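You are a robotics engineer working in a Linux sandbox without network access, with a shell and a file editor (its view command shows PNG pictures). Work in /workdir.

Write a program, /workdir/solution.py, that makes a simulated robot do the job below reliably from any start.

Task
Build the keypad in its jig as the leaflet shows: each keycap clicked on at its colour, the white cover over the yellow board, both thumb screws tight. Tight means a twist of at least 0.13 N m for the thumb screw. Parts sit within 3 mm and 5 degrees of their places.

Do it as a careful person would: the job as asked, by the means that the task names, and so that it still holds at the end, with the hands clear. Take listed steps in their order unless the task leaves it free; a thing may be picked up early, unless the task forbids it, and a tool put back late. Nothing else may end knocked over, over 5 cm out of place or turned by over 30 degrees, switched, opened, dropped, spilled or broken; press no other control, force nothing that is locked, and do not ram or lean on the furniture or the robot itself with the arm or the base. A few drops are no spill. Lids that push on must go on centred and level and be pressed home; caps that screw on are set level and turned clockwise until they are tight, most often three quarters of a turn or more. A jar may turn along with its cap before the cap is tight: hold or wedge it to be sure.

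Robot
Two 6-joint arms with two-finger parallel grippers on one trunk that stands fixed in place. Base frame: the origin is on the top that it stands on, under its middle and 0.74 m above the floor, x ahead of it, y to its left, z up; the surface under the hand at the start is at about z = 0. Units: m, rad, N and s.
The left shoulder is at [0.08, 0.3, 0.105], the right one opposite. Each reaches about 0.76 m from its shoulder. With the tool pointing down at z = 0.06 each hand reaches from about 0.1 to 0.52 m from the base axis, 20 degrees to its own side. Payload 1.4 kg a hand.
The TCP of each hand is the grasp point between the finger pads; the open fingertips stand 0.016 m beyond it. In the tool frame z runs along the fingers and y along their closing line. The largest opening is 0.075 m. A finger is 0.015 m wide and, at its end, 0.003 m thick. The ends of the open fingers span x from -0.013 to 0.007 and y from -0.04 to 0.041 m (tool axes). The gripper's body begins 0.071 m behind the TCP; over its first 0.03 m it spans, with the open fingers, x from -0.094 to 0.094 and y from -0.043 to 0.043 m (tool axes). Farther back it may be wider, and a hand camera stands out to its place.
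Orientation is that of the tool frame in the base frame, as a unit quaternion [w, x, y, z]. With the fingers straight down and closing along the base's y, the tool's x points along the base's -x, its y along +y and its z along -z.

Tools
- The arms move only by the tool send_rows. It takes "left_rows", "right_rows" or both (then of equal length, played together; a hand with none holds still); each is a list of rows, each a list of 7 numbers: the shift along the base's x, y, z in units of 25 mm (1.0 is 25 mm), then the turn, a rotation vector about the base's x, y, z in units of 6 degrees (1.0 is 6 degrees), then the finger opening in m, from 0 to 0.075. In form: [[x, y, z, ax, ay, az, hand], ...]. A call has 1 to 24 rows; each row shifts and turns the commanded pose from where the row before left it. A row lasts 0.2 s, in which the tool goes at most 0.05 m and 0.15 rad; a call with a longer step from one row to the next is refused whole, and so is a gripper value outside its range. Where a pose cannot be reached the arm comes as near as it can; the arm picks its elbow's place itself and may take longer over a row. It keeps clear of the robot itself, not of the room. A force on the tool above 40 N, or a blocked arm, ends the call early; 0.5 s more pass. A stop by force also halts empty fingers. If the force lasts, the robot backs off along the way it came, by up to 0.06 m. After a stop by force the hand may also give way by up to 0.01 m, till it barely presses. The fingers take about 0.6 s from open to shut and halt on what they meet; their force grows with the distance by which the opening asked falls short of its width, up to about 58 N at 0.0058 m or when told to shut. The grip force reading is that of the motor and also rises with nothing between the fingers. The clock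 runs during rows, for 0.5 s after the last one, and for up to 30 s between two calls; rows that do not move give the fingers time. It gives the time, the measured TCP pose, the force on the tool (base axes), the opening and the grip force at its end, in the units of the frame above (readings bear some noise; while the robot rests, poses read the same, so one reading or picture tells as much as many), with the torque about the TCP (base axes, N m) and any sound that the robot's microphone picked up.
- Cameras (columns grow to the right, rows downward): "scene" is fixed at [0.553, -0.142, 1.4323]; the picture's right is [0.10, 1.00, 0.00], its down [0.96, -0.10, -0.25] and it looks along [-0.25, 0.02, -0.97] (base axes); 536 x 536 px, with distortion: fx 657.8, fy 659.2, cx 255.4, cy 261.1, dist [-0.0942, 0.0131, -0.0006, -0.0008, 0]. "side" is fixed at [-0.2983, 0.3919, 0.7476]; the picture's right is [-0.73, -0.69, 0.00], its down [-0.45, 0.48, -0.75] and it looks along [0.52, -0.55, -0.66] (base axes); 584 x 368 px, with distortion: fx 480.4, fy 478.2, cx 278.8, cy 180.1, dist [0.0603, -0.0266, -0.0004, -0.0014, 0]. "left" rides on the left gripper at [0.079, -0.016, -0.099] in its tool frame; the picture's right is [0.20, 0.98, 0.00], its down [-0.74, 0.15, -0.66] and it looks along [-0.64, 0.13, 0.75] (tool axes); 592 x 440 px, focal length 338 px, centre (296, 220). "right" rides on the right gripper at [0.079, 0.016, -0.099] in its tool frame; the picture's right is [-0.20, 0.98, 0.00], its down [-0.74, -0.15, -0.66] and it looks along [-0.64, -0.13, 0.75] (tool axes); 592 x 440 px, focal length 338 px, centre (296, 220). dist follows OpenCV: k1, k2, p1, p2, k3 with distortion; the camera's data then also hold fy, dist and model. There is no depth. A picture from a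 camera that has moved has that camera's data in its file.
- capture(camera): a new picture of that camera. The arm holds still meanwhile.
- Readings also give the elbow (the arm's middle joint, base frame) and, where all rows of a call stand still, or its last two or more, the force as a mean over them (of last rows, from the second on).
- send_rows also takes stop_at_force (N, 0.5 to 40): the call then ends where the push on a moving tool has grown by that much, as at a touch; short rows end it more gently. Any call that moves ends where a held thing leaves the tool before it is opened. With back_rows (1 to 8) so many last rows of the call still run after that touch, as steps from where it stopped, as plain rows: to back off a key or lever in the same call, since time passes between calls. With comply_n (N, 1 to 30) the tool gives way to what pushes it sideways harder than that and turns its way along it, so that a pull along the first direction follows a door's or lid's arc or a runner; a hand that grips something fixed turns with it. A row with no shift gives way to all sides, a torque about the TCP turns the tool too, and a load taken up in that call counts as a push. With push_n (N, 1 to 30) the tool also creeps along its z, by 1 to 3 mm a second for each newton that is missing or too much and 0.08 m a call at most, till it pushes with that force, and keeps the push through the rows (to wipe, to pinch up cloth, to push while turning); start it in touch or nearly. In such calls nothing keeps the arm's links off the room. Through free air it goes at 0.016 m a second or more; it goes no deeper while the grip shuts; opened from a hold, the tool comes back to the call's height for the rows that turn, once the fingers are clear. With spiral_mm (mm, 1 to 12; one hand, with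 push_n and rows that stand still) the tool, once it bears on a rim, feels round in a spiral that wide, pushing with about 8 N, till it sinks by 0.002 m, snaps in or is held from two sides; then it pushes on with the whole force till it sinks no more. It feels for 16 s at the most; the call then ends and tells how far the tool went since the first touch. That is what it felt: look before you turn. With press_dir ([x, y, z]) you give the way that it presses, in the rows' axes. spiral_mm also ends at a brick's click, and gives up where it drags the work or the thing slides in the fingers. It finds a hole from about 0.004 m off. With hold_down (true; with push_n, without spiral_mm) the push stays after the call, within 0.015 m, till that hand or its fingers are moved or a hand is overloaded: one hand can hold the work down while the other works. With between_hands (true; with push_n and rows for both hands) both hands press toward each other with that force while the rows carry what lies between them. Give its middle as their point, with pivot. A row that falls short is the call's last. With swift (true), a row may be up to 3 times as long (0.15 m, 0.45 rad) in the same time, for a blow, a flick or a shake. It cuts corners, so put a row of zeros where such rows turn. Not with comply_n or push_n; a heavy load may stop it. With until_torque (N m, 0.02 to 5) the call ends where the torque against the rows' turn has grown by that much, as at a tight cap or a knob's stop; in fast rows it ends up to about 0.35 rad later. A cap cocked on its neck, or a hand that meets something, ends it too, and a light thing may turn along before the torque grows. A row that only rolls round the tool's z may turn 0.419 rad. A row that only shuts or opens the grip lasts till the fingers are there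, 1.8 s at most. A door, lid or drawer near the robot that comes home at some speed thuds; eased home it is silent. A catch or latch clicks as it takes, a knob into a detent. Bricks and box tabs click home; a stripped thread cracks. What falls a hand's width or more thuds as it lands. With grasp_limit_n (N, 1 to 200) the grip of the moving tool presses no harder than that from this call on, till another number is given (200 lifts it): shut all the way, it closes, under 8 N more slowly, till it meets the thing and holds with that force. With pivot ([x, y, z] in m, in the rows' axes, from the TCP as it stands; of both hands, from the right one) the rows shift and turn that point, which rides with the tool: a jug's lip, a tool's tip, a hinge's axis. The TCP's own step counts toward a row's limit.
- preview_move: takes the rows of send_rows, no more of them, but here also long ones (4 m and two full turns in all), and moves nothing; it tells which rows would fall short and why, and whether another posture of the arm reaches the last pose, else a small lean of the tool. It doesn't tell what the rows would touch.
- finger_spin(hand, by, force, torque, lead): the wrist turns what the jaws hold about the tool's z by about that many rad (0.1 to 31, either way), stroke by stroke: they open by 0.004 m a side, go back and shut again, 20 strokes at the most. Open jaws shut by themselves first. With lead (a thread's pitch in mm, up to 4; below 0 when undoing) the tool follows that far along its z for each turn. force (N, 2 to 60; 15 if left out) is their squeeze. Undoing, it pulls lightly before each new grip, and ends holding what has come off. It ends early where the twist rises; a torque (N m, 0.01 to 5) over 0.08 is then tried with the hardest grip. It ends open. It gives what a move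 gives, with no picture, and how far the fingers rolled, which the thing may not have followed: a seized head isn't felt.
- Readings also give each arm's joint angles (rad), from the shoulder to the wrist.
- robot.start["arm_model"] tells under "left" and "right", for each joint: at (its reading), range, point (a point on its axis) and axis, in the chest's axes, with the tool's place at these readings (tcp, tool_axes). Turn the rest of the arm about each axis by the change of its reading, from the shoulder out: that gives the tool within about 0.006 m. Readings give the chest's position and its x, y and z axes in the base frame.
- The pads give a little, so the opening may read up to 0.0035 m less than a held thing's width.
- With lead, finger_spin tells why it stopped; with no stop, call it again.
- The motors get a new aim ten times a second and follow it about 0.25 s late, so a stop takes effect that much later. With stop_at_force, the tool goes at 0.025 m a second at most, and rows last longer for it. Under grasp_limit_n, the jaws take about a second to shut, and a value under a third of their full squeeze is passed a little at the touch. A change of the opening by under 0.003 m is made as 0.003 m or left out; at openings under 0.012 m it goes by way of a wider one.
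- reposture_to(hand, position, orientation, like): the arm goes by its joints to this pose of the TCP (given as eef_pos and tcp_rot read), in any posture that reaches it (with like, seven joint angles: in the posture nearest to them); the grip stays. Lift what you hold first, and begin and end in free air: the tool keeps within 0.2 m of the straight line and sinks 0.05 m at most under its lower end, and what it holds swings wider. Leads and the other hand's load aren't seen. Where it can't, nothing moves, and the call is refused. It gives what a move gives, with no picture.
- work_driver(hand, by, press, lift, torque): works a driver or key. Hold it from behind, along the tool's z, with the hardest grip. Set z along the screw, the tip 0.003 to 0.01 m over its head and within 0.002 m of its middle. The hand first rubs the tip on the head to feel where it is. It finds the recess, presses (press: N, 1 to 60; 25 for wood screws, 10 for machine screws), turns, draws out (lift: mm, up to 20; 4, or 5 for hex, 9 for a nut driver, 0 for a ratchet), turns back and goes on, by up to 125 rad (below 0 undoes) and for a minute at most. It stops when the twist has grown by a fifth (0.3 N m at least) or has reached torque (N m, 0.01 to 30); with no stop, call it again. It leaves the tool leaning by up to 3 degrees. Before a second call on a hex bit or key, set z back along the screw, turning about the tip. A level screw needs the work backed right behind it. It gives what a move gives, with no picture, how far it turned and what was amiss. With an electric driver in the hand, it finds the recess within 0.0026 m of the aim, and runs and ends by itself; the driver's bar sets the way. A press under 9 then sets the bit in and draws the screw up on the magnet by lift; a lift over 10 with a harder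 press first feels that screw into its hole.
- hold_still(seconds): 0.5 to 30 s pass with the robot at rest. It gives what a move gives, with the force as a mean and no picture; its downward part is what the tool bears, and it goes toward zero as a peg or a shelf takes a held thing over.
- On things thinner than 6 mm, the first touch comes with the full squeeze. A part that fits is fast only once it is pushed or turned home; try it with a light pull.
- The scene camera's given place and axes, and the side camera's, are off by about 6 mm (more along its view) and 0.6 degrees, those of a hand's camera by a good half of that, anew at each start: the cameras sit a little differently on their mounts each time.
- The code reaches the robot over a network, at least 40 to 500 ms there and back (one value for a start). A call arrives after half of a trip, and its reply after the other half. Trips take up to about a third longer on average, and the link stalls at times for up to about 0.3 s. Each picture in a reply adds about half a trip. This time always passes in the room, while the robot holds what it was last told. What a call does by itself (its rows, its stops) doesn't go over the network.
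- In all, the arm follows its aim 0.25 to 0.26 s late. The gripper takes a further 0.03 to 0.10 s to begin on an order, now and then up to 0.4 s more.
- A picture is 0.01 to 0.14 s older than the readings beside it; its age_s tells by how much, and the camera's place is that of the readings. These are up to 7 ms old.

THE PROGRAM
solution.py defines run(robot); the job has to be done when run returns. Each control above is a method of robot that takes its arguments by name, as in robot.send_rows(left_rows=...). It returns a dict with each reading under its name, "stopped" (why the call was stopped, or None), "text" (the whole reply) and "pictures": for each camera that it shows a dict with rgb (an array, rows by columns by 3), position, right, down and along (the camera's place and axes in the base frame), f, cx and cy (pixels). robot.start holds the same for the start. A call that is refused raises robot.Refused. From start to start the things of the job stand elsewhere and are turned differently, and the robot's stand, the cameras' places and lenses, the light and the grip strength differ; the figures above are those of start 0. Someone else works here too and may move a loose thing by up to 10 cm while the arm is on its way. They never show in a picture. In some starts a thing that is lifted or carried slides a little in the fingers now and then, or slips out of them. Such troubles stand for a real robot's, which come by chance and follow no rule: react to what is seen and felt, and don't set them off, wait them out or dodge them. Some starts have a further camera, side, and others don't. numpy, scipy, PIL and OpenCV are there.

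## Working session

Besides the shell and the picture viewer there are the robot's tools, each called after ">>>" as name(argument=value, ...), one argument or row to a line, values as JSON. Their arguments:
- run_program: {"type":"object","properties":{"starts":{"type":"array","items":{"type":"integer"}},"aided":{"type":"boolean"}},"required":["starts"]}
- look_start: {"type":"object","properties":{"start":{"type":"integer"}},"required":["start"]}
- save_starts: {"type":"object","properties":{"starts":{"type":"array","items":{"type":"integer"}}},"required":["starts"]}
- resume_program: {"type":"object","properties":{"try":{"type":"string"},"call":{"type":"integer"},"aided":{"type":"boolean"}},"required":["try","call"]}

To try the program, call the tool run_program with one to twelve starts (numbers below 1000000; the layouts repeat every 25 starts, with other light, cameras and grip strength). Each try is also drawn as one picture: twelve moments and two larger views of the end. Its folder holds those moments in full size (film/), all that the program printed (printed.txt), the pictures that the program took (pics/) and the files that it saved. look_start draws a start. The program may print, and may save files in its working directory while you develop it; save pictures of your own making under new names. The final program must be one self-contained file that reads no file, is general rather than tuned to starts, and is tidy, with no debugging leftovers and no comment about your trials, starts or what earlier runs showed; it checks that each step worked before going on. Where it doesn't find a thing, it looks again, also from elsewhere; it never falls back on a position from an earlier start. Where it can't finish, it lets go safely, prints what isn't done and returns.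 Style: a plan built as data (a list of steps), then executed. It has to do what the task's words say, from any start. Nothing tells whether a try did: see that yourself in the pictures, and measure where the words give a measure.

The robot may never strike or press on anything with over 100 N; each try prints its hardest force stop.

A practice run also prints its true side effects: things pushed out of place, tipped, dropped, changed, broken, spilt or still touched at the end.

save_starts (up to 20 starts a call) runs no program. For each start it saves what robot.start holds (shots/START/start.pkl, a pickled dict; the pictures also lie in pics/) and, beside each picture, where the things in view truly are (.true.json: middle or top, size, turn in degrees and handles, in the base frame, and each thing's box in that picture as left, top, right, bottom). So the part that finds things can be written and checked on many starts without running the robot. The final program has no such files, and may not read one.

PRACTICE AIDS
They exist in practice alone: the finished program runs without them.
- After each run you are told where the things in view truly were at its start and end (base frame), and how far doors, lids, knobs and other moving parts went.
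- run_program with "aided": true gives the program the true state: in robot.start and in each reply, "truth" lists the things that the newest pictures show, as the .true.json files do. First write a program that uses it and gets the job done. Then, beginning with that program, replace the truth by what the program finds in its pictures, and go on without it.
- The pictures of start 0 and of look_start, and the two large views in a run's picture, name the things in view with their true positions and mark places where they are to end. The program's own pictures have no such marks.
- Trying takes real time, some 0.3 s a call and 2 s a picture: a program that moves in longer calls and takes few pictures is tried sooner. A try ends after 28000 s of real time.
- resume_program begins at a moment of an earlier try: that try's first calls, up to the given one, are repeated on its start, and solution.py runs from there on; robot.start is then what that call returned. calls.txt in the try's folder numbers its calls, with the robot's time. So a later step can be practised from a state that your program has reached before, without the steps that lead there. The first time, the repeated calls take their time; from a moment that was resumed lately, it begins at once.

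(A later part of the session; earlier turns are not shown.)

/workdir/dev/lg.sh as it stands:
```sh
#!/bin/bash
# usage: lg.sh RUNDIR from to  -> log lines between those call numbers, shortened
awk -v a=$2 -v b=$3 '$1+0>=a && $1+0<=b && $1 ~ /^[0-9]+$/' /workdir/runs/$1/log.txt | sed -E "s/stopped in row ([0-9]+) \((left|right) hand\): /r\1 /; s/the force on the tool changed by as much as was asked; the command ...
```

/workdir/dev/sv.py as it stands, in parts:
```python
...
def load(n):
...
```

```bash
cd /workdir; grep "FORCED\|pick cover\|put cover\|TROUBLE" runs/048_*/log.txt | cut -c1-200; dev/lg.sh 048_start620 65 112 200 | grep -v "head pan"; cat dev/nodrop.py; cat dev/dropcfg.py | head -20
```

```text
runs/048_start515/log.txt:  68 FORCED roll ([[-1.0, 0.0, 0.0, 0.0], [0.0, 0.987, 0.159, -0.003], [0.0, 0.159, -0.987, 0.025], [0.0, 0.0, 0.0, 1.0]], '[280.0 510.0 0.0 yaw 45.0 tilt 0.0]')
runs/048_start515/log.txt:  68  pick cover [403.4 396.7 0.0 yaw -88.2 tilt 0.0] left bite 0.056 cost 15.0 lean -0
runs/048_start515/log.txt:  78  put cover [400.0 390.0 0.0 yaw -75.0 tilt 0.0] 0.0 cost 1.2 tool x [-0.26, 0.97, 0.0]
runs/048_start515/log.txt:  96  pick cover [400.1 390.2 0.0 yaw -74.8 tilt 0.0] left bite 0.056 cost 0.5 lean -10
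runs/048_start515/log.txt: 105  put cover [329.4 119.0 20.1 yaw -90.2 tilt 0.0] 0.008 cost 0.5 tool x [0.0, 0.99, -0.17]
runs/048_start518/log.txt:  65 FORCED roll ([[-1.0, 0.0, 0.0, 0.0], [0.0, 0.987, 0.159, -0.003], [0.0, 0.159, -0.987, 0.025], [0.0, 0.0, 0.0, 1.0]], '[220.0 -90.0 0.0 yaw -90.0 tilt 0.0]')
runs/048_start518/log.txt:  65  pick cover [474.6 162.5 -0.0 yaw -96.0 tilt 0.0] left bite 0.056 cost 15.0 lean 0
runs/048_start518/log.txt:  75  put cover [460.0 150.0 -0.0 yaw -45.0 tilt 0.0] 0.0 cost 1.6 tool x [-0.71, 0.71, -0.0]
runs/048_start518/log.txt:  93  pick cover [460.3 148.9 0.0 yaw -44.7 tilt 0.0] left bite 0.056 cost 1.8 lean -20
runs/048_start518/log.txt: 101  put cover [341.8 -129.7 20.0 yaw -89.6 tilt 0.0] 0.008 cost 0.6 tool x [-0.0, 0.94, -0.34]
runs/048_start523/log.txt:  67 FORCED roll ([[-1.0, 0.0, 0.0, 0.0], [0.0, 0.987, 0.159, -0.003], [0.0, 0.159, -0.987, 0.025], [0.0, 0.0, 0.0, 1.0]], '[130.0 570.0 0.0 yaw 75.0 tilt 0.0]')
runs/048_start523/log.txt:  67  pick cover [499.5 481.9 0.0 yaw -58.6 tilt 0.0] left bite 0.056 cost 15.0 lean -0
runs/048_start523/log.txt:  79  put cover [460.0 480.0 0.0 yaw -60.0 tilt 0.0] 0.0 cost 0.5 tool x [-0.5, 0.87, 0.01]
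runs/048_start523/log.txt:  97  pick cover [461.4 480.9 0.0 yaw -60.1 tilt 0.0] left bite 0.056 cost 0.1 lean 0
runs/048_start523/log.txt: 106  put cover [329.0 168.3 20.0 yaw -89.5 tilt 0.0] 0.008 cost 0.8 tool x [-0.01, 1.0, 0.0]
runs/048_start620/log.txt:  65 FORCED roll ([[-1.0, 0.0, 0.0, 0.0], [0.0, 0.987, 0.159, -0.003], [0.0, 0.159, -0.987, 0.025], [0.0, 0.0, 0.0, 1.0]], '[400.0 510.0 0.0 yaw 30.0 tilt 0.0]')
runs/048_start620/log.txt:  65  pick cover [462.6 575.9 -0.0 yaw -72.7 tilt 0.0] left bite 0.056 cost 15.0 lean 0
runs/048_start620/log.txt:  74  put cover [430.0 570.0 0.0 yaw -75.0 tilt 0.0] 0.0 cost 0.4 tool x [-0.26, 0.97, 0.0]
runs/048_start620/log.txt:  92  pick cover [430.2 568.9 0.0 yaw -75.0 tilt 0.0] left bite 0.056 cost 0.2 lean 0
runs/048_start620/log.txt: 101 TROUBLE the cover slipped out of the fingers
runs/048_start620/log.txt: 111  pick cover [434.3 571.3 0.0 yaw -75.4 tilt 0.0] left bite 0.056 cost 0.2 lean 0
runs/048_start620/log.txt: 121  put cover [335.3 172.6 20.0 yaw -90.0 tilt 0.0] 0.008 cost 0.6 tool x [0.0, 1.0, 0.0]
 65 look jig 0.95 board 0.84 off [ 0.3 -0.1 0.3][-0. -0.1 0.1] TRUE [ 0. 0.5 -0.5] tilt 0,0
 65 CK cpu 2 clock 111.2
 65 STEP put on the cover
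 65 FORCED roll ([[-1.0, 0.0, 0.0, 0.0], [0.0, 0.987, 0.159, -0.003], [0.0, 0.159, -0.987, 0.025], [0.0, 0.0, 0.0, 1.0]], '[400.0 510.0 0.0 yaw 30.0 tilt 0.0]')
 65 pick cover [462.6 575.9 -0.0 yaw -72.7 tilt 0.0] left bite 0.056 cost 15.0 lean 0
 69 look cover 0.96 [462.7 576.6 0.0 yaw -72.8 tilt 0.0] TRUE [462.0 573.0 -0.5 yaw -73.0 tilt 0.0] 0
 71 lowered [-0.4 -1.1 0.6][ 0. -0.1 0. ] [-0.8 1. 0.9]
 72 shut 0.0566
 74 look [454.9 573.2 47.1 yaw -72.8 tilt 0.5] TRUE [453.0 569.0 45.5 yaw -73.0 tilt 0.0] 0
 74 grip [-0.2 1.1 0.6][ 0.2 -0.1 -0.1] 0.0566
 74 put cover [430.0 570.0 0.0 yaw -75.0 tilt 0.0] 0.0 cost 0.4 tool x [-0.26, 0.97, 0.0]
 77 look off [-8. -4. 47.4][-0.2 0.2 0.2]
 79 {'stopped': "r8 FORCE"}
 80 contact [ 0.2 -1.1 0.6][ 0.1 -0.2 0. ] [-1. -1.4 -0.9]
 81 look off [ 0.2 -1.1 0.6][ 0.1 -0.2 0. ]
 81 SEATED cover 0.0
 92 pick cover [430.2 568.9 0.0 yaw -75.0 tilt 0.0] left bite 0.056 cost 0.2 lean 0
 96 look cover 0.98 [429.1 567.7 0.0 yaw -75.1 tilt 0.0] TRUE [427.0 565.0 -0.5 yaw -75.0 tilt 0.0] 0
 98 lowered [0.8 2.2 3.2][ 0.3 -0.5 -0.1] [0.1 0.8 0.5]
 100 shut 0.0557
 101 {'stopped': 'r5 the held thing left the tool; the commanded pose is now the measured one'}
 101 TROUBLE the cover slipped out of the fingers
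 101 forget cover
 111 LOST cover [([0.432, 0.568, 0.011], -75.0, 0)]
 111 STOCK missing [] | cover [434.3 571.3 0.0 yaw -75.4 tilt 0.0]
 111 pick cover [434.3 571.3 0.0 yaw -75.4 tilt 0.0] left bite 0.056 cost 0.2 lean 0
STRAYS_REAL=True
def SCHEME(kind,n): return 0,'jig'
DBG["cap"]=1100
STRAYS_REAL=True
def SCHEME(kind,n):
    if kind is BOARD: return 1,('jig' if RNG.random()<0.5 else 'table')
    if not kind.round: return 1,'jig'
    return int(RNG.random()<(0.8 if kind is SCREW else 0.4)),'jig'
DBG["cap"]=1100
```

```bash
cd /workdir; cat runs/046_start616/printed.txt; ls shots/16 shots/16/pics shots/41/pics 2>/dev/null; cat shots/16/pics/*scene*.true.json | python3 -c "
import sys,json
d=json.load(sys.stdin)
for t in (d if isinstance(d,list) else d.get('things',d)): print(t)" | cut -c1-220
```

```text
Trouble: the case is out of reach
Trouble: the case is out of reach
Trouble: the case is out of reach
Trouble: the case is out of reach
Trouble: the case is out of reach
Trouble: the case is out of reach
Trouble: the case is out of reach
Trouble: the case is out of reach
Trouble: the case is out of reach
Could not set the case into the jig. Not done: set the case into the jig; set the board onto its pins; click on the next red keycap; click on the next red keycap; click on the next green keycap; click on the next green keycap; click on the next blue keycap; click on the next blue keycap; click on the next orange keycap; click on the next orange keycap; click on the next black keycap; click on the next black keycap; put on the cover; put in the first thumb screw; put in the second thumb screw; tighten the first thumb screw; tighten the second thumb screw; take the hands away
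shots/16:
pics
start.pkl

shots/16/pics:
000_left.json
000_left.png
000_left.true.json
000_right.json
000_right.png
000_right.true.json
000_scene.json
000_scene.png
000_scene.true.json
000_side.json
000_side.png
000_side.true.json
{'name': 'grey keypad case', 'centre': [0.256, 0.095, 0.016], 'size': [0.257, 0.056, 0.031], 'yaw': 93.0, 'tilt': 0, 'foot_top_z': [0.0, 0.031], 'box': [198, 259, 228, 352]}
{'name': 'yellow keypad board', 'centre': [-0.094, -0.132, 0.019], 'size': [0.19, 0.046, 0.012], 'yaw': 80.0, 'tilt': 0, 'foot_top_z': [0.013, 0.025], 'box': [318, 186, 338, 245]}
{'name': 'white keypad cover', 'centre': [-0.343, 0.069, 0.011], 'size': [0.244, 0.056, 0.023], 'yaw': 40.0, 'tilt': 0, 'foot_top_z': [0.0, 0.023], 'box': [384, 243, 456, 316]}
{'name': 'red keycap', 'centre': [0.394, 0.182, 0.008], 'size': [0.015, 0.015, 0.016], 'yaw': 82.0, 'tilt': 0, 'foot_top_z': [0.0, 0.016], 'box': [162, 338, 169, 343]}
{'name': 'red keycap', 'centre': [0.175, 0.345, 0.008], 'size': [0.015, 0.015, 0.016], 'yaw': 87.0, 'tilt': 0, 'foot_top_z': [0.0, 0.016], 'box': [246, 391, 252, 398]}
{'name': 'green keycap', 'centre': [0.228, 0.292, 0.008], 'size': [0.015, 0.015, 0.016], 'yaw': 71.0, 'tilt': 0, 'foot_top_z': [0.0, 0.016], 'box': [225, 373, 231, 379]}
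{'name': 'green keycap', 'centre': [0.328, 0.356, 0.008], 'size': [0.015, 0.015, 0.016], 'yaw': -127.0, 'tilt': 0, 'foot_top_z': [0.0, 0.016], 'box': [190, 400, 196, 406]}
{'name': 'blue keycap', 'centre': [0.375, 0.509, 0.008], 'size': [0.015, 0.015, 0.016], 'yaw': -5.0, 'tilt': 0, 'foot_top_z': [0.0, 0.016], 'box': [176, 459, 183, 466]}
{'name': 'blue keycap', 'centre': [0.188, 0.307, 0.008], 'size': [0.015, 0.015, 0.016], 'yaw': 159.0, 'tilt': 0, 'foot_top_z': [0.0, 0.016], 'box': [240, 378, 245, 383]}
{'name': 'orange keycap', 'centre': [0.287, 0.286, 0.008], 'size': [0.015, 0.015, 0.016], 'yaw': -35.0, 'tilt': 0, 'foot_top_z': [0.0, 0.016], 'box': [203, 372, 209, 379]}
{'name': 'orange keycap', 'centre': [0.382, 0.404, 0.008], 'size': [0.015, 0.015, 0.016], 'yaw': 166.0, 'tilt': 0, 'foot_top_z': [0.0, 0.016], 'box': [171, 419, 178, 426]}
{'name': 'black keycap', 'centre': [0.348, 0.25, 0.008], 'size': [0.015, 0.015, 0.016], 'yaw': -43.0, 'tilt': 0, 'foot_top_z': [0.0, 0.016], 'box': [180, 361, 186, 367]}
{'name': 'black keycap', 'centre': [0.414, 0.363, 0.008], 'size': [0.015, 0.015, 0.016], 'yaw': -69.0, 'tilt': 0, 'foot_top_z': [0.0, 0.016], 'box': [159, 405, 165, 411]}
{'name': 'thumb screw', 'centre': [0.224, 0.418, 0.017], 'size': [0.018, 0.018, 0.026], 'yaw': 69.0, 'tilt': 0, 'foot_top_z': [0.004, 0.03], 'box': [229, 421, 235, 429]}
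{'name': 'thumb screw', 'centre': [0.24, 0.459, 0.017], 'size': [0.018, 0.018, 0.026], 'yaw': 69.0, 'tilt': 0, 'foot_top_z': [0.004, 0.03], 'box': [224, 437, 231, 444]}
{'name': 'screw block', 'centre': [0.232, 0.439, 0.007], 'size': [0.09, 0.036, 0.014], 'yaw': 69.0, 'tilt': 0, 'foot_top_z': [0.0, 0.014], 'box': [219, 413, 242, 451]}
```

View /workdir/runs/046_start616/film.png

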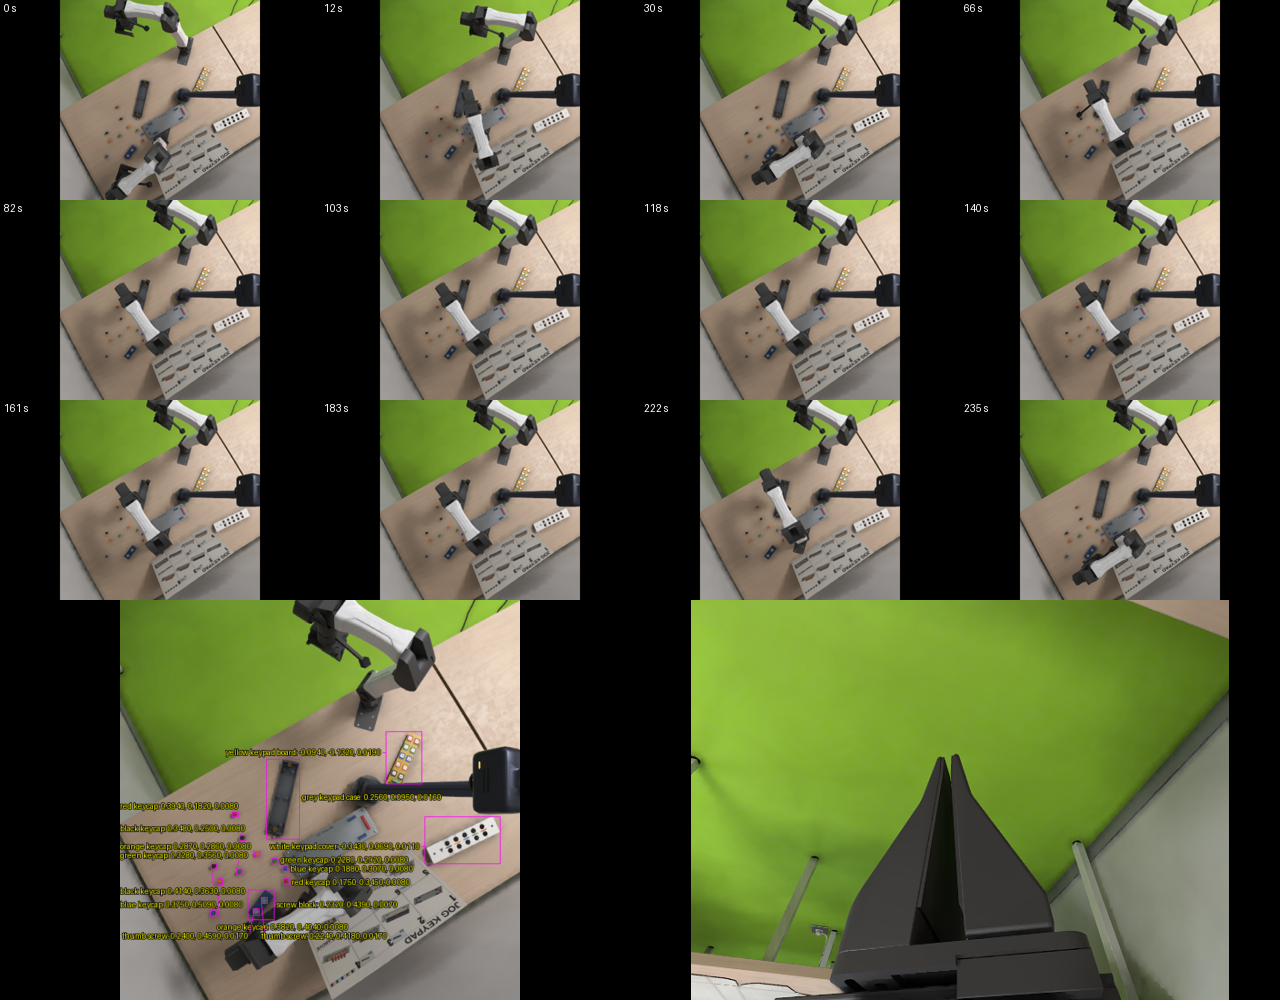

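```bash
cd /workdir; cat src/00_head.py src/10_geometry.py src/40_kinematics.py src/60_arm.py src/90_run.py
```

```text
"""Build the keypad in its jig with two arms.

Parts are found by matching solid models to the pictures' edges. One Kalman filter follows them, along with the flaws
of the arms and cameras. A planner chooses the arm and the hold, and hands a part on by way of the table if need be.
PLAN, at the end, lists the steps; each is worked at until it is seen, heard or felt to be done.
"""
from collections import Counter
from contextlib import suppress
from dataclasses import dataclass, replace
from functools import lru_cache
from itertools import islice, product

import cv2
import numpy as np
from scipy.linalg import block_diag
from scipy.spatial import ConvexHull
from scipy.spatial.transform import Rotation

# ---------------------------------------------------------------- geometry

MM = 0.001
UP = np.array([0.0, 0.0, 1.0])
norm = np.linalg.norm


def unit(v):
    return v / norm(v, axis=-1, keepdims=True)


def capped(v, most):
    return v / max(1.0, abs(v).max() / most)


def turn(vector):
    return Rotation.from_rotvec(vector).as_matrix()


def turn_of(matrix):
    return Rotation.from_matrix(matrix).as_rotvec()


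def pose(position=(0, 0, 0), rotation=None):
    T = np.eye(4)
    T[:3, 3] = position
    if rotation is not None:
        T[:3, :3] = rotation
    return T


def flat(x, y, yaw=0.0, z=0.0):
    """The pose of something that lies level."""
    return pose((x, y, z), turn(UP * yaw))


def inverse(T):
    return pose(-T[:3, :3].T @ T[:3, 3], T[:3, :3].T)


def apply(T, points):
    return np.asarray(points) @ T[:3, :3].T + T[:3, 3]


def heading(T):
    return np.arctan2(T[1, 0], T[0, 0])


def tilt(T):
    return np.arccos(np.clip(T[2, 2], -1, 1))


def upright(T):
    return T[2, 2] > 0.95


def nudged(T, step):
    """T shifted and turned about its own origin by a six-vector in the parent's axes."""
    return pose(T[:3, 3] + step[:3], turn(step[3:]) @ T[:3, :3])


def difference(A, B):
    """The six-vector that nudges B into A."""
    return np.r_[A[:3, 3] - B[:3, 3], turn_of(A[:3, :3] @ B[:3, :3].T)]


def shifted(T, offset):
    return pose(T[:3, 3] + offset, T[:3, :3])


def doubt(across, up, tilting, turning):
    """The standard deviations of a pose, from mm and degrees."""
    return np.r_[np.array([across, across, up]) * MM, np.radians([tilting, tilting, turning])]


def both(rotation):
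    """A rotation that acts on six-vectors."""
    return np.kron(np.eye(2), rotation)


def lever(offset):
    """What a nudge of a body does at a point of it that lies so far away."""
    matrix = np.eye(6)
    matrix[:3, 3:] = np.cross(offset, np.eye(3))
    return matrix


# ---------------------------------------------------------------- arm kinematics

SIDES = dict(left=1, right=-1)
AXES = np.eye(3)[[2, 1, 1, 1, 0, 2]]
LINKS = np.array([(0.02, 0, 0), (0, 0, 0.264), (-0.06, 0, 0.245), (0, 0, 0.074), (0, 0, 0), (0.044, 0, 0.1663)])
LIMITS = np.array([(-2.58, 2.58), (-1.53, 2.05), (0.5, 3.05), (-1.535, 1.535), (-1.53, 1.53), (-2.059, 2.059)])
FOREARM, KINK = np.hypot(*LINKS[2, ::2]), np.arctan2(*LINKS[2, ::2])
DOWN = np.diag([-1.0, 1.0, -1.0])


def shoulder(side):
    return np.array([0.06, 0.3 * SIDES[side], 0.105])


def link_frames(side, joints, flaws=None):
    """The poses at the six joints and, last, of the tool; each can have a small flaw, in its own axes."""
    frames, T = [], pose(shoulder(side))
    for n, rotation in enumerate(turn(AXES * joints[:, None])):
        frames.append(T if flaws is None else T @ flaws[n])
        T = frames[-1] @ pose(rotation @ LINKS[n], rotation)
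    return frames + [T if flaws is None else T @ flaws[6]]


def posture_of(side, T):
    """Tool poses as swing, radius of the wrist, height of the tool, pitch, sideways lean and roll."""
    x, y, _ = np.moveaxis(T[..., :3, 3] - T[..., :3, :3] @ LINKS[5] - shoulder(side), -1, 0)
    T, radius = np.moveaxis(T, (-2, -1), (0, 1)), np.hypot(x, y)
    out, across = (x * T[0, :3] + y * T[1, :3]) / radius, (x * T[1, :3] - y * T[0, :3]) / radius
    return np.array([np.arctan2(y, x), radius, T[2, 3], np.arctan2(out[2], T[2, 2]) % (2 * np.pi),
                     -np.arcsin(np.clip(across[2], -1, 1)), np.arctan2(across[0], across[1])])


def pose_of(side, posture):
    swing, radius, height, pitch, lean, roll = posture
    rotation = Rotation.from_euler("ZYX", (swing, pitch, lean)).as_matrix() @ turn(UP * roll)
    x, y, _ = shoulder(side) + radius * np.array([np.cos(swing), np.sin(swing), 0]) + rotation @ LINKS[5]
    return pose((x, y, height), rotation)


def joints_for(side, T):
    """The joint angles that put the tool at T; where it is too far, the elbow is past its limit."""
    swing, radius, height, pitch, lean, roll = posture_of(side, T)
    r = radius - LINKS[0, 0] - LINKS[3, 2] * np.sin(pitch)
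    z = height - T[..., 2, :3] @ LINKS[5] - shoulder(side)[2] - LINKS[3, 2] * np.cos(pitch)
    upper = LINKS[1, 2]
    bend = np.arccos(np.clip((r * r + z * z - upper ** 2 - FOREARM ** 2) / (2 * upper * FOREARM), -1, 1))
    lift = np.arctan2(r, z) - np.arctan2(FOREARM * np.sin(bend), upper + FOREARM * np.cos(bend))
    return np.stack([swing, lift, bend - KINK, pitch - lift - bend + KINK, lean, roll], -1)


def distance(a, b):
    """About how far the hand goes between two sets of joint angles."""
    return abs(b - a) @ (0.45, 0.3, 0.3, 0.2, 0.2, 0.15)


def slack(joints):
    """How far the joints are from their nearest limit, in rad."""
    return np.minimum(joints - LIMITS[:, 0], LIMITS[:, 1] - joints).min(-1)


# ---------------------------------------------------------------- the cameras and the arms

FRICTION = np.array([1.5, 4.5, 2.5, 7.0, 7.5, 9.0]) * 0.001  # How far each joint trails its command.
OPEN = 0.075


class Trouble(Exception):
    """Something went wrong that another try may mend, at some cost in patience."""
    cost = 14


class Refusal(Trouble):
    """A move that the robot cannot make; nothing has been touched."""
    cost = 2


class Absence(Trouble):
    """A part has been sought everywhere in vain."""
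    cost = 40


class FixedCamera:
    """A camera on a stand, whose true pose is a little off the given one."""

    doubt, mount = doubt(6, 10, 0.6, 0.6), np.eye(4)

    def __init__(self, robot, name, arms):
        self.robot, self.name, self.arms, self.error = robot, name, arms, np.zeros(6)
        self.given = View(robot.start["pictures"][name]).T

    def frames(self, joints):
        return [self.given @ nudged(np.eye(4), self.error)]

    def correct(self, step):
        self.error += step

    def capture(self):
        return self.view_of(self.robot.capture(camera=self.name)["pictures"][self.name])

    def view_of(self, picture):
        """The picture as a view in which the robot is masked."""
        view = View(picture)
        view.eye, view.joints = self, None
        parts = [(np.eye(4), corners) for corners in POLE]
        for arm in self.arms:
            frames = arm.frames(arm.joints)
            parts += [(frames[n], corners) for n, solids in LINK_SOLIDS.items() for corners in solids]
            parts += [(frames[6], corners) for corners, _ in finger_solids(arm.width / MM)]
        for T, corners in parts:
            view.hide(apply(inverse(self.given) @ T, corners * MM))
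        return view


class Arm:
    """One arm. Its poses are true ones: the readings, corrected by the flaws that the pictures reveal."""

    # Flaws at the base, at five joints, at the tool, and a last one that wanders as the arm moves.
    doubt = (np.array([(7, 7, 5, 1.1, 1.1, 1.6)] + [(0.3, 0.3, 0.3, 0.3, 1.5, 0.3)] * 3 + [
        (0.3, 0.3, 0.3, 1.5, 0.3, 0.3), (0.3, 0.3, 0.3, 0.3, 0.3, 1.5), (0.7, 0.7, 0.7, 0.25, 0.25, 0.25),
        (0.7, 0.7, 0.7, 0.2, 0.2, 0.2)]) * doubt(1, 1, 1, 1)).ravel()

    def __init__(self, robot, side):
        self.robot, self.side, self.error, self.sag = robot, side, np.zeros((8, 6)), np.zeros(6)
        self.held, self.heard = None, ""
        self.note(robot.start)
        self.aim, self.opening, self.last_seen = self.joints.copy(), min(self.width, OPEN), self.joints
        self.parked, self.away, self.refused = self.joints, False, []
        self.mount = inverse(self.reading) @ View(robot.start["pictures"][side]).T

    def note(self, reply):
        w, *xyz = reply[self.side + "_tcp_rot"]
        self.reading = pose(reply[self.side + "_eef_pos"], Rotation.from_quat([*xyz, w]).as_matrix())
        self.joints = joints_for(self.side, self.reading)
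        self.width, self.force = reply[self.side + "_width"], np.array(reply[self.side + "_ft_force"])
        self.reply, self.heard = reply, self.heard + (reply.get("heard") or "")

    def frames(self, joints):
        flaws = [pose(shift, rotation) for shift, rotation in zip(self.error[:, :3], turn(self.error[:, 3:]))]
        frames = link_frames(self.side, joints, flaws)
        return frames + [frames[-1] @ flaws[-1]]

    def correct(self, step):
        self.error += step.reshape(-1, 6)

    @property
    def T(self):
        return self.frames(self.joints)[-1]

    def joints_at(self, T, rounds=4):
        """The joint readings at which the tool truly is at T."""
        nominal = T
        for _ in range(rounds):
            joints = joints_for(self.side, nominal)
            nominal = nudged(link_frames(self.side, joints)[-1], difference(T, self.frames(joints)[-1]))
        return joints_for(self.side, nominal)

    def slack(self, joints):
        """How far both these readings and the joints that truly go with them are from the limits."""
        return min(slack(joints), slack(joints_for(self.side, self.frames(joints)[-1])))

    def calibrate(self, picture):
        """Find from the open fingers where the camera truly sits; tells whether they matched."""
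        view, fingers, given = View(picture), Shape(finger_solids(self.width / MM), 1.0), inverse(self.mount)
        view.free[300:] = 0
        prior, reaches = np.diag(doubt(5, 5, 0.25, 0.25) ** -2), (12, 10, 8, 6, 4, 3, 2)
        found = max((fit(view, fingers, shifted(given, offset), prior, (), reaches, given)
                     for offset in product((0, -0.006, 0.006), repeat=3)), key=lambda found: found.score)
        if found.score > 0.7:
            self.mount = inverse(found.T)
        return found.score > 0.7

    def capture(self):
        return self.view_of(self.robot.capture(camera=self.side)["pictures"][self.side])

    def view_of(self, picture):
        """The picture as a view in which the hand itself is masked."""
        view = View(picture)
        view.eye, view.joints = self, self.joints
        for corners in [corners for corners, _ in finger_solids(self.width / MM)] + [box(-40, 0, 100, 150, -90, -63)]:
            view.hide(apply(inverse(self.mount), corners * MM))
        return view

    def rows(self, poses, short=True):
        """The rows that take the commanded pose through these nominal poses."""
        rows = []
        for before, T in zip([link_frames(self.side, self.aim)[-1], *poses], poses):
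            step = difference(T, before)
            parts = int(max(norm(step[:3]) / 0.0495, norm(step[3:]) / 0.149)) + 1 if short else 1
            rows += [[*(step[:3] / parts / 0.025), *(np.degrees(step[3:]) / parts / 6), self.opening]] * parts
        return rows

    def play(self, poses, still=1, **options):
        """Send the commanded pose through these nominal poses; tells why it stopped early, if it did."""
        rows = self.rows(poses) + [[0.0] * 6 + [self.opening]] * still
        self.aim = joints_for(self.side, poses[-1]) if poses else self.aim
        for first in range(0, len(rows), 24):
            self.note(self.robot.send_rows(**{self.side + "_rows": rows[first:first + 24]}, **options))
            stopped, short = self.reply["stopped"], any("out of reach" in name for name in self.reply)
            self.refused += [self.aim] * short
            if stopped or short:
                self.relax()
                break
        if self.held and not self.grips(self.held):
            raise Trouble(f"the {self.held.kind.name} slipped out of the fingers")
        if short:
            raise Trouble(f"the {self.side} arm fell short")
        return stopped

    def relax(self):
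        """Have the commanded pose be the measured one."""
        self.aim, reply = self.joints, self.reply
        if "commanded pose is now the measured one" not in reply["text"]:
            with suppress(self.robot.Refused):
                self.note(self.robot.reposture_to(hand=self.side, position=reply[self.side + "_eef_pos"],
                                                  orientation=reply[self.side + "_tcp_rot"],
                                                  like=reply[self.side + "_joint angles"]))

    def grips(self, thing):
        least, most = (-0.0018, 0.01) if thing.stray else (-0.004, 0.0015)
        return thing.bite.width + least < self.width < thing.kind.width + most

    def accepts(self, stops):
        """Whether the robot itself finds these joint readings in reach, one after the other."""
        stops = np.array([self.aim, *stops])
        far = np.r_[0, np.cumsum(distance(stops[:-1], stops[1:]) + 1e-6)]
        marks = np.unique(np.r_[far, np.linspace(0, far[-1], 26 - len(stops))])[1:]
        passed = np.array([np.interp(marks, far, each) for each in stops.T]).T
        rows = self.rows([link_frames(self.side, joints)[-1] for joints in passed], False)
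        return "every row is in reach" in self.robot.preview_move(**{self.side + "_rows": rows})["text"]

    def line(self, start, goal, speed, straight=True):
        """The poses to command so that the joints, which trail them, go from start to goal."""
        if slack(goal) < 0:
            raise Trouble(f"the {self.side} arm is at the end of its reach")
        lead = self.sag + FRICTION * np.clip((goal - self.joints) / 0.003, -1, 1)
        return path(self.side, start + lead, goal + lead, speed, straight)

    def go(self, joints, speed=1.0, straight=False):
        """Go to these joint readings through free air."""
        stopped = self.play(self.line(self.joints, joints, speed, straight))
        if stopped or norm(difference(link_frames(self.side, joints)[-1], self.reading)[:3]) > 0.015:
            self.relax()
            raise Trouble(f"the {self.side} arm did not get through: {stopped}")
        self.sag = capped(self.sag + 0.3 * capped(joints - self.joints, 0.02), 0.016)

    def move(self, T, speed=0.3):
        self.go(self.joints_at(T), speed, True)

    def settle(self, T):
        """Move to pose T, which is near, until the tool is there; tells how far off it stays."""
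        for _ in range(3):
            if norm(difference(T, self.T)[:3]) > 0.002:
                self.move(T)
        return norm(difference(T, self.T)[:3])

    def lower(self, start, goal, force, speed):
        """Go on the line between two poses, the first one near, until the tool meets that force; tells if it did."""
        return bool(self.play(self.line(self.joints_at(start), self.joints_at(goal), speed), stop_at_force=force))

    def centred(self, T, angle):
        """The pose from which a roll by that angle keeps the tool nearest to T; it rolls about the axis as read."""
        reading = link_frames(self.side, self.joints_at(T))[-1]
        passed = [self.frames(joints_for(self.side, reading @ flat(0, 0, part)))[-1][:3, 3]
                  for part in np.linspace(0, angle, 5)]
        return shifted(T, T[:3, 3] - np.mean(passed, 0))

    def spin(self, angle):
        """One clockwise stroke on a screw's head, ending with open fingers; tells why it stopped early, if it did."""
        self.note(self.robot.finger_spin(hand=self.side, by=float(angle), force=30, torque=0.2, lead=0.8))
        stopped = self.reply["stopped"]
        self.relax()
        return stopped or ""

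    def grip(self, opening):
        self.opening = opening
        self.play([], still=2)


def path(side, start, goal, speed=1.0, straight=False):
    """Poses between two sets of joint angles, a row apart, easing in and out: on a line, or as the joints turn."""
    first, last = (link_frames(side, joints)[-1] for joints in (start, goal))

    def at(share):
        if straight:
            return nudged(first, difference(last, first) * share)
        return link_frames(side, start + (goal - start) * share)[-1]

    probes = [at(share) for share in np.linspace(0, 1, 7)]
    pieces = np.array([difference(B, A) for A, B in zip(probes, probes[1:])])
    rows = 6 * max(norm(pieces[:, :3], axis=1).max() / 0.045, norm(pieces[:, 3:], axis=1).max() / 0.14) / speed
    pace = np.ones(int(rows) + 2)
    pace[[0, -1]] = 0.5
    return [at(share) for share in np.cumsum(pace) / pace.sum()]




def run(robot):
    job = Job(robot)
    for n, (name, skill, arguments) in enumerate(PLAN):
        if not job.carry_out(skill, arguments):
            job.give_up()
            print(f"Could not {name}. Not done:", "; ".join(step[0] for step in PLAN[n:]))
            return
    print("The keypad is built.")
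```

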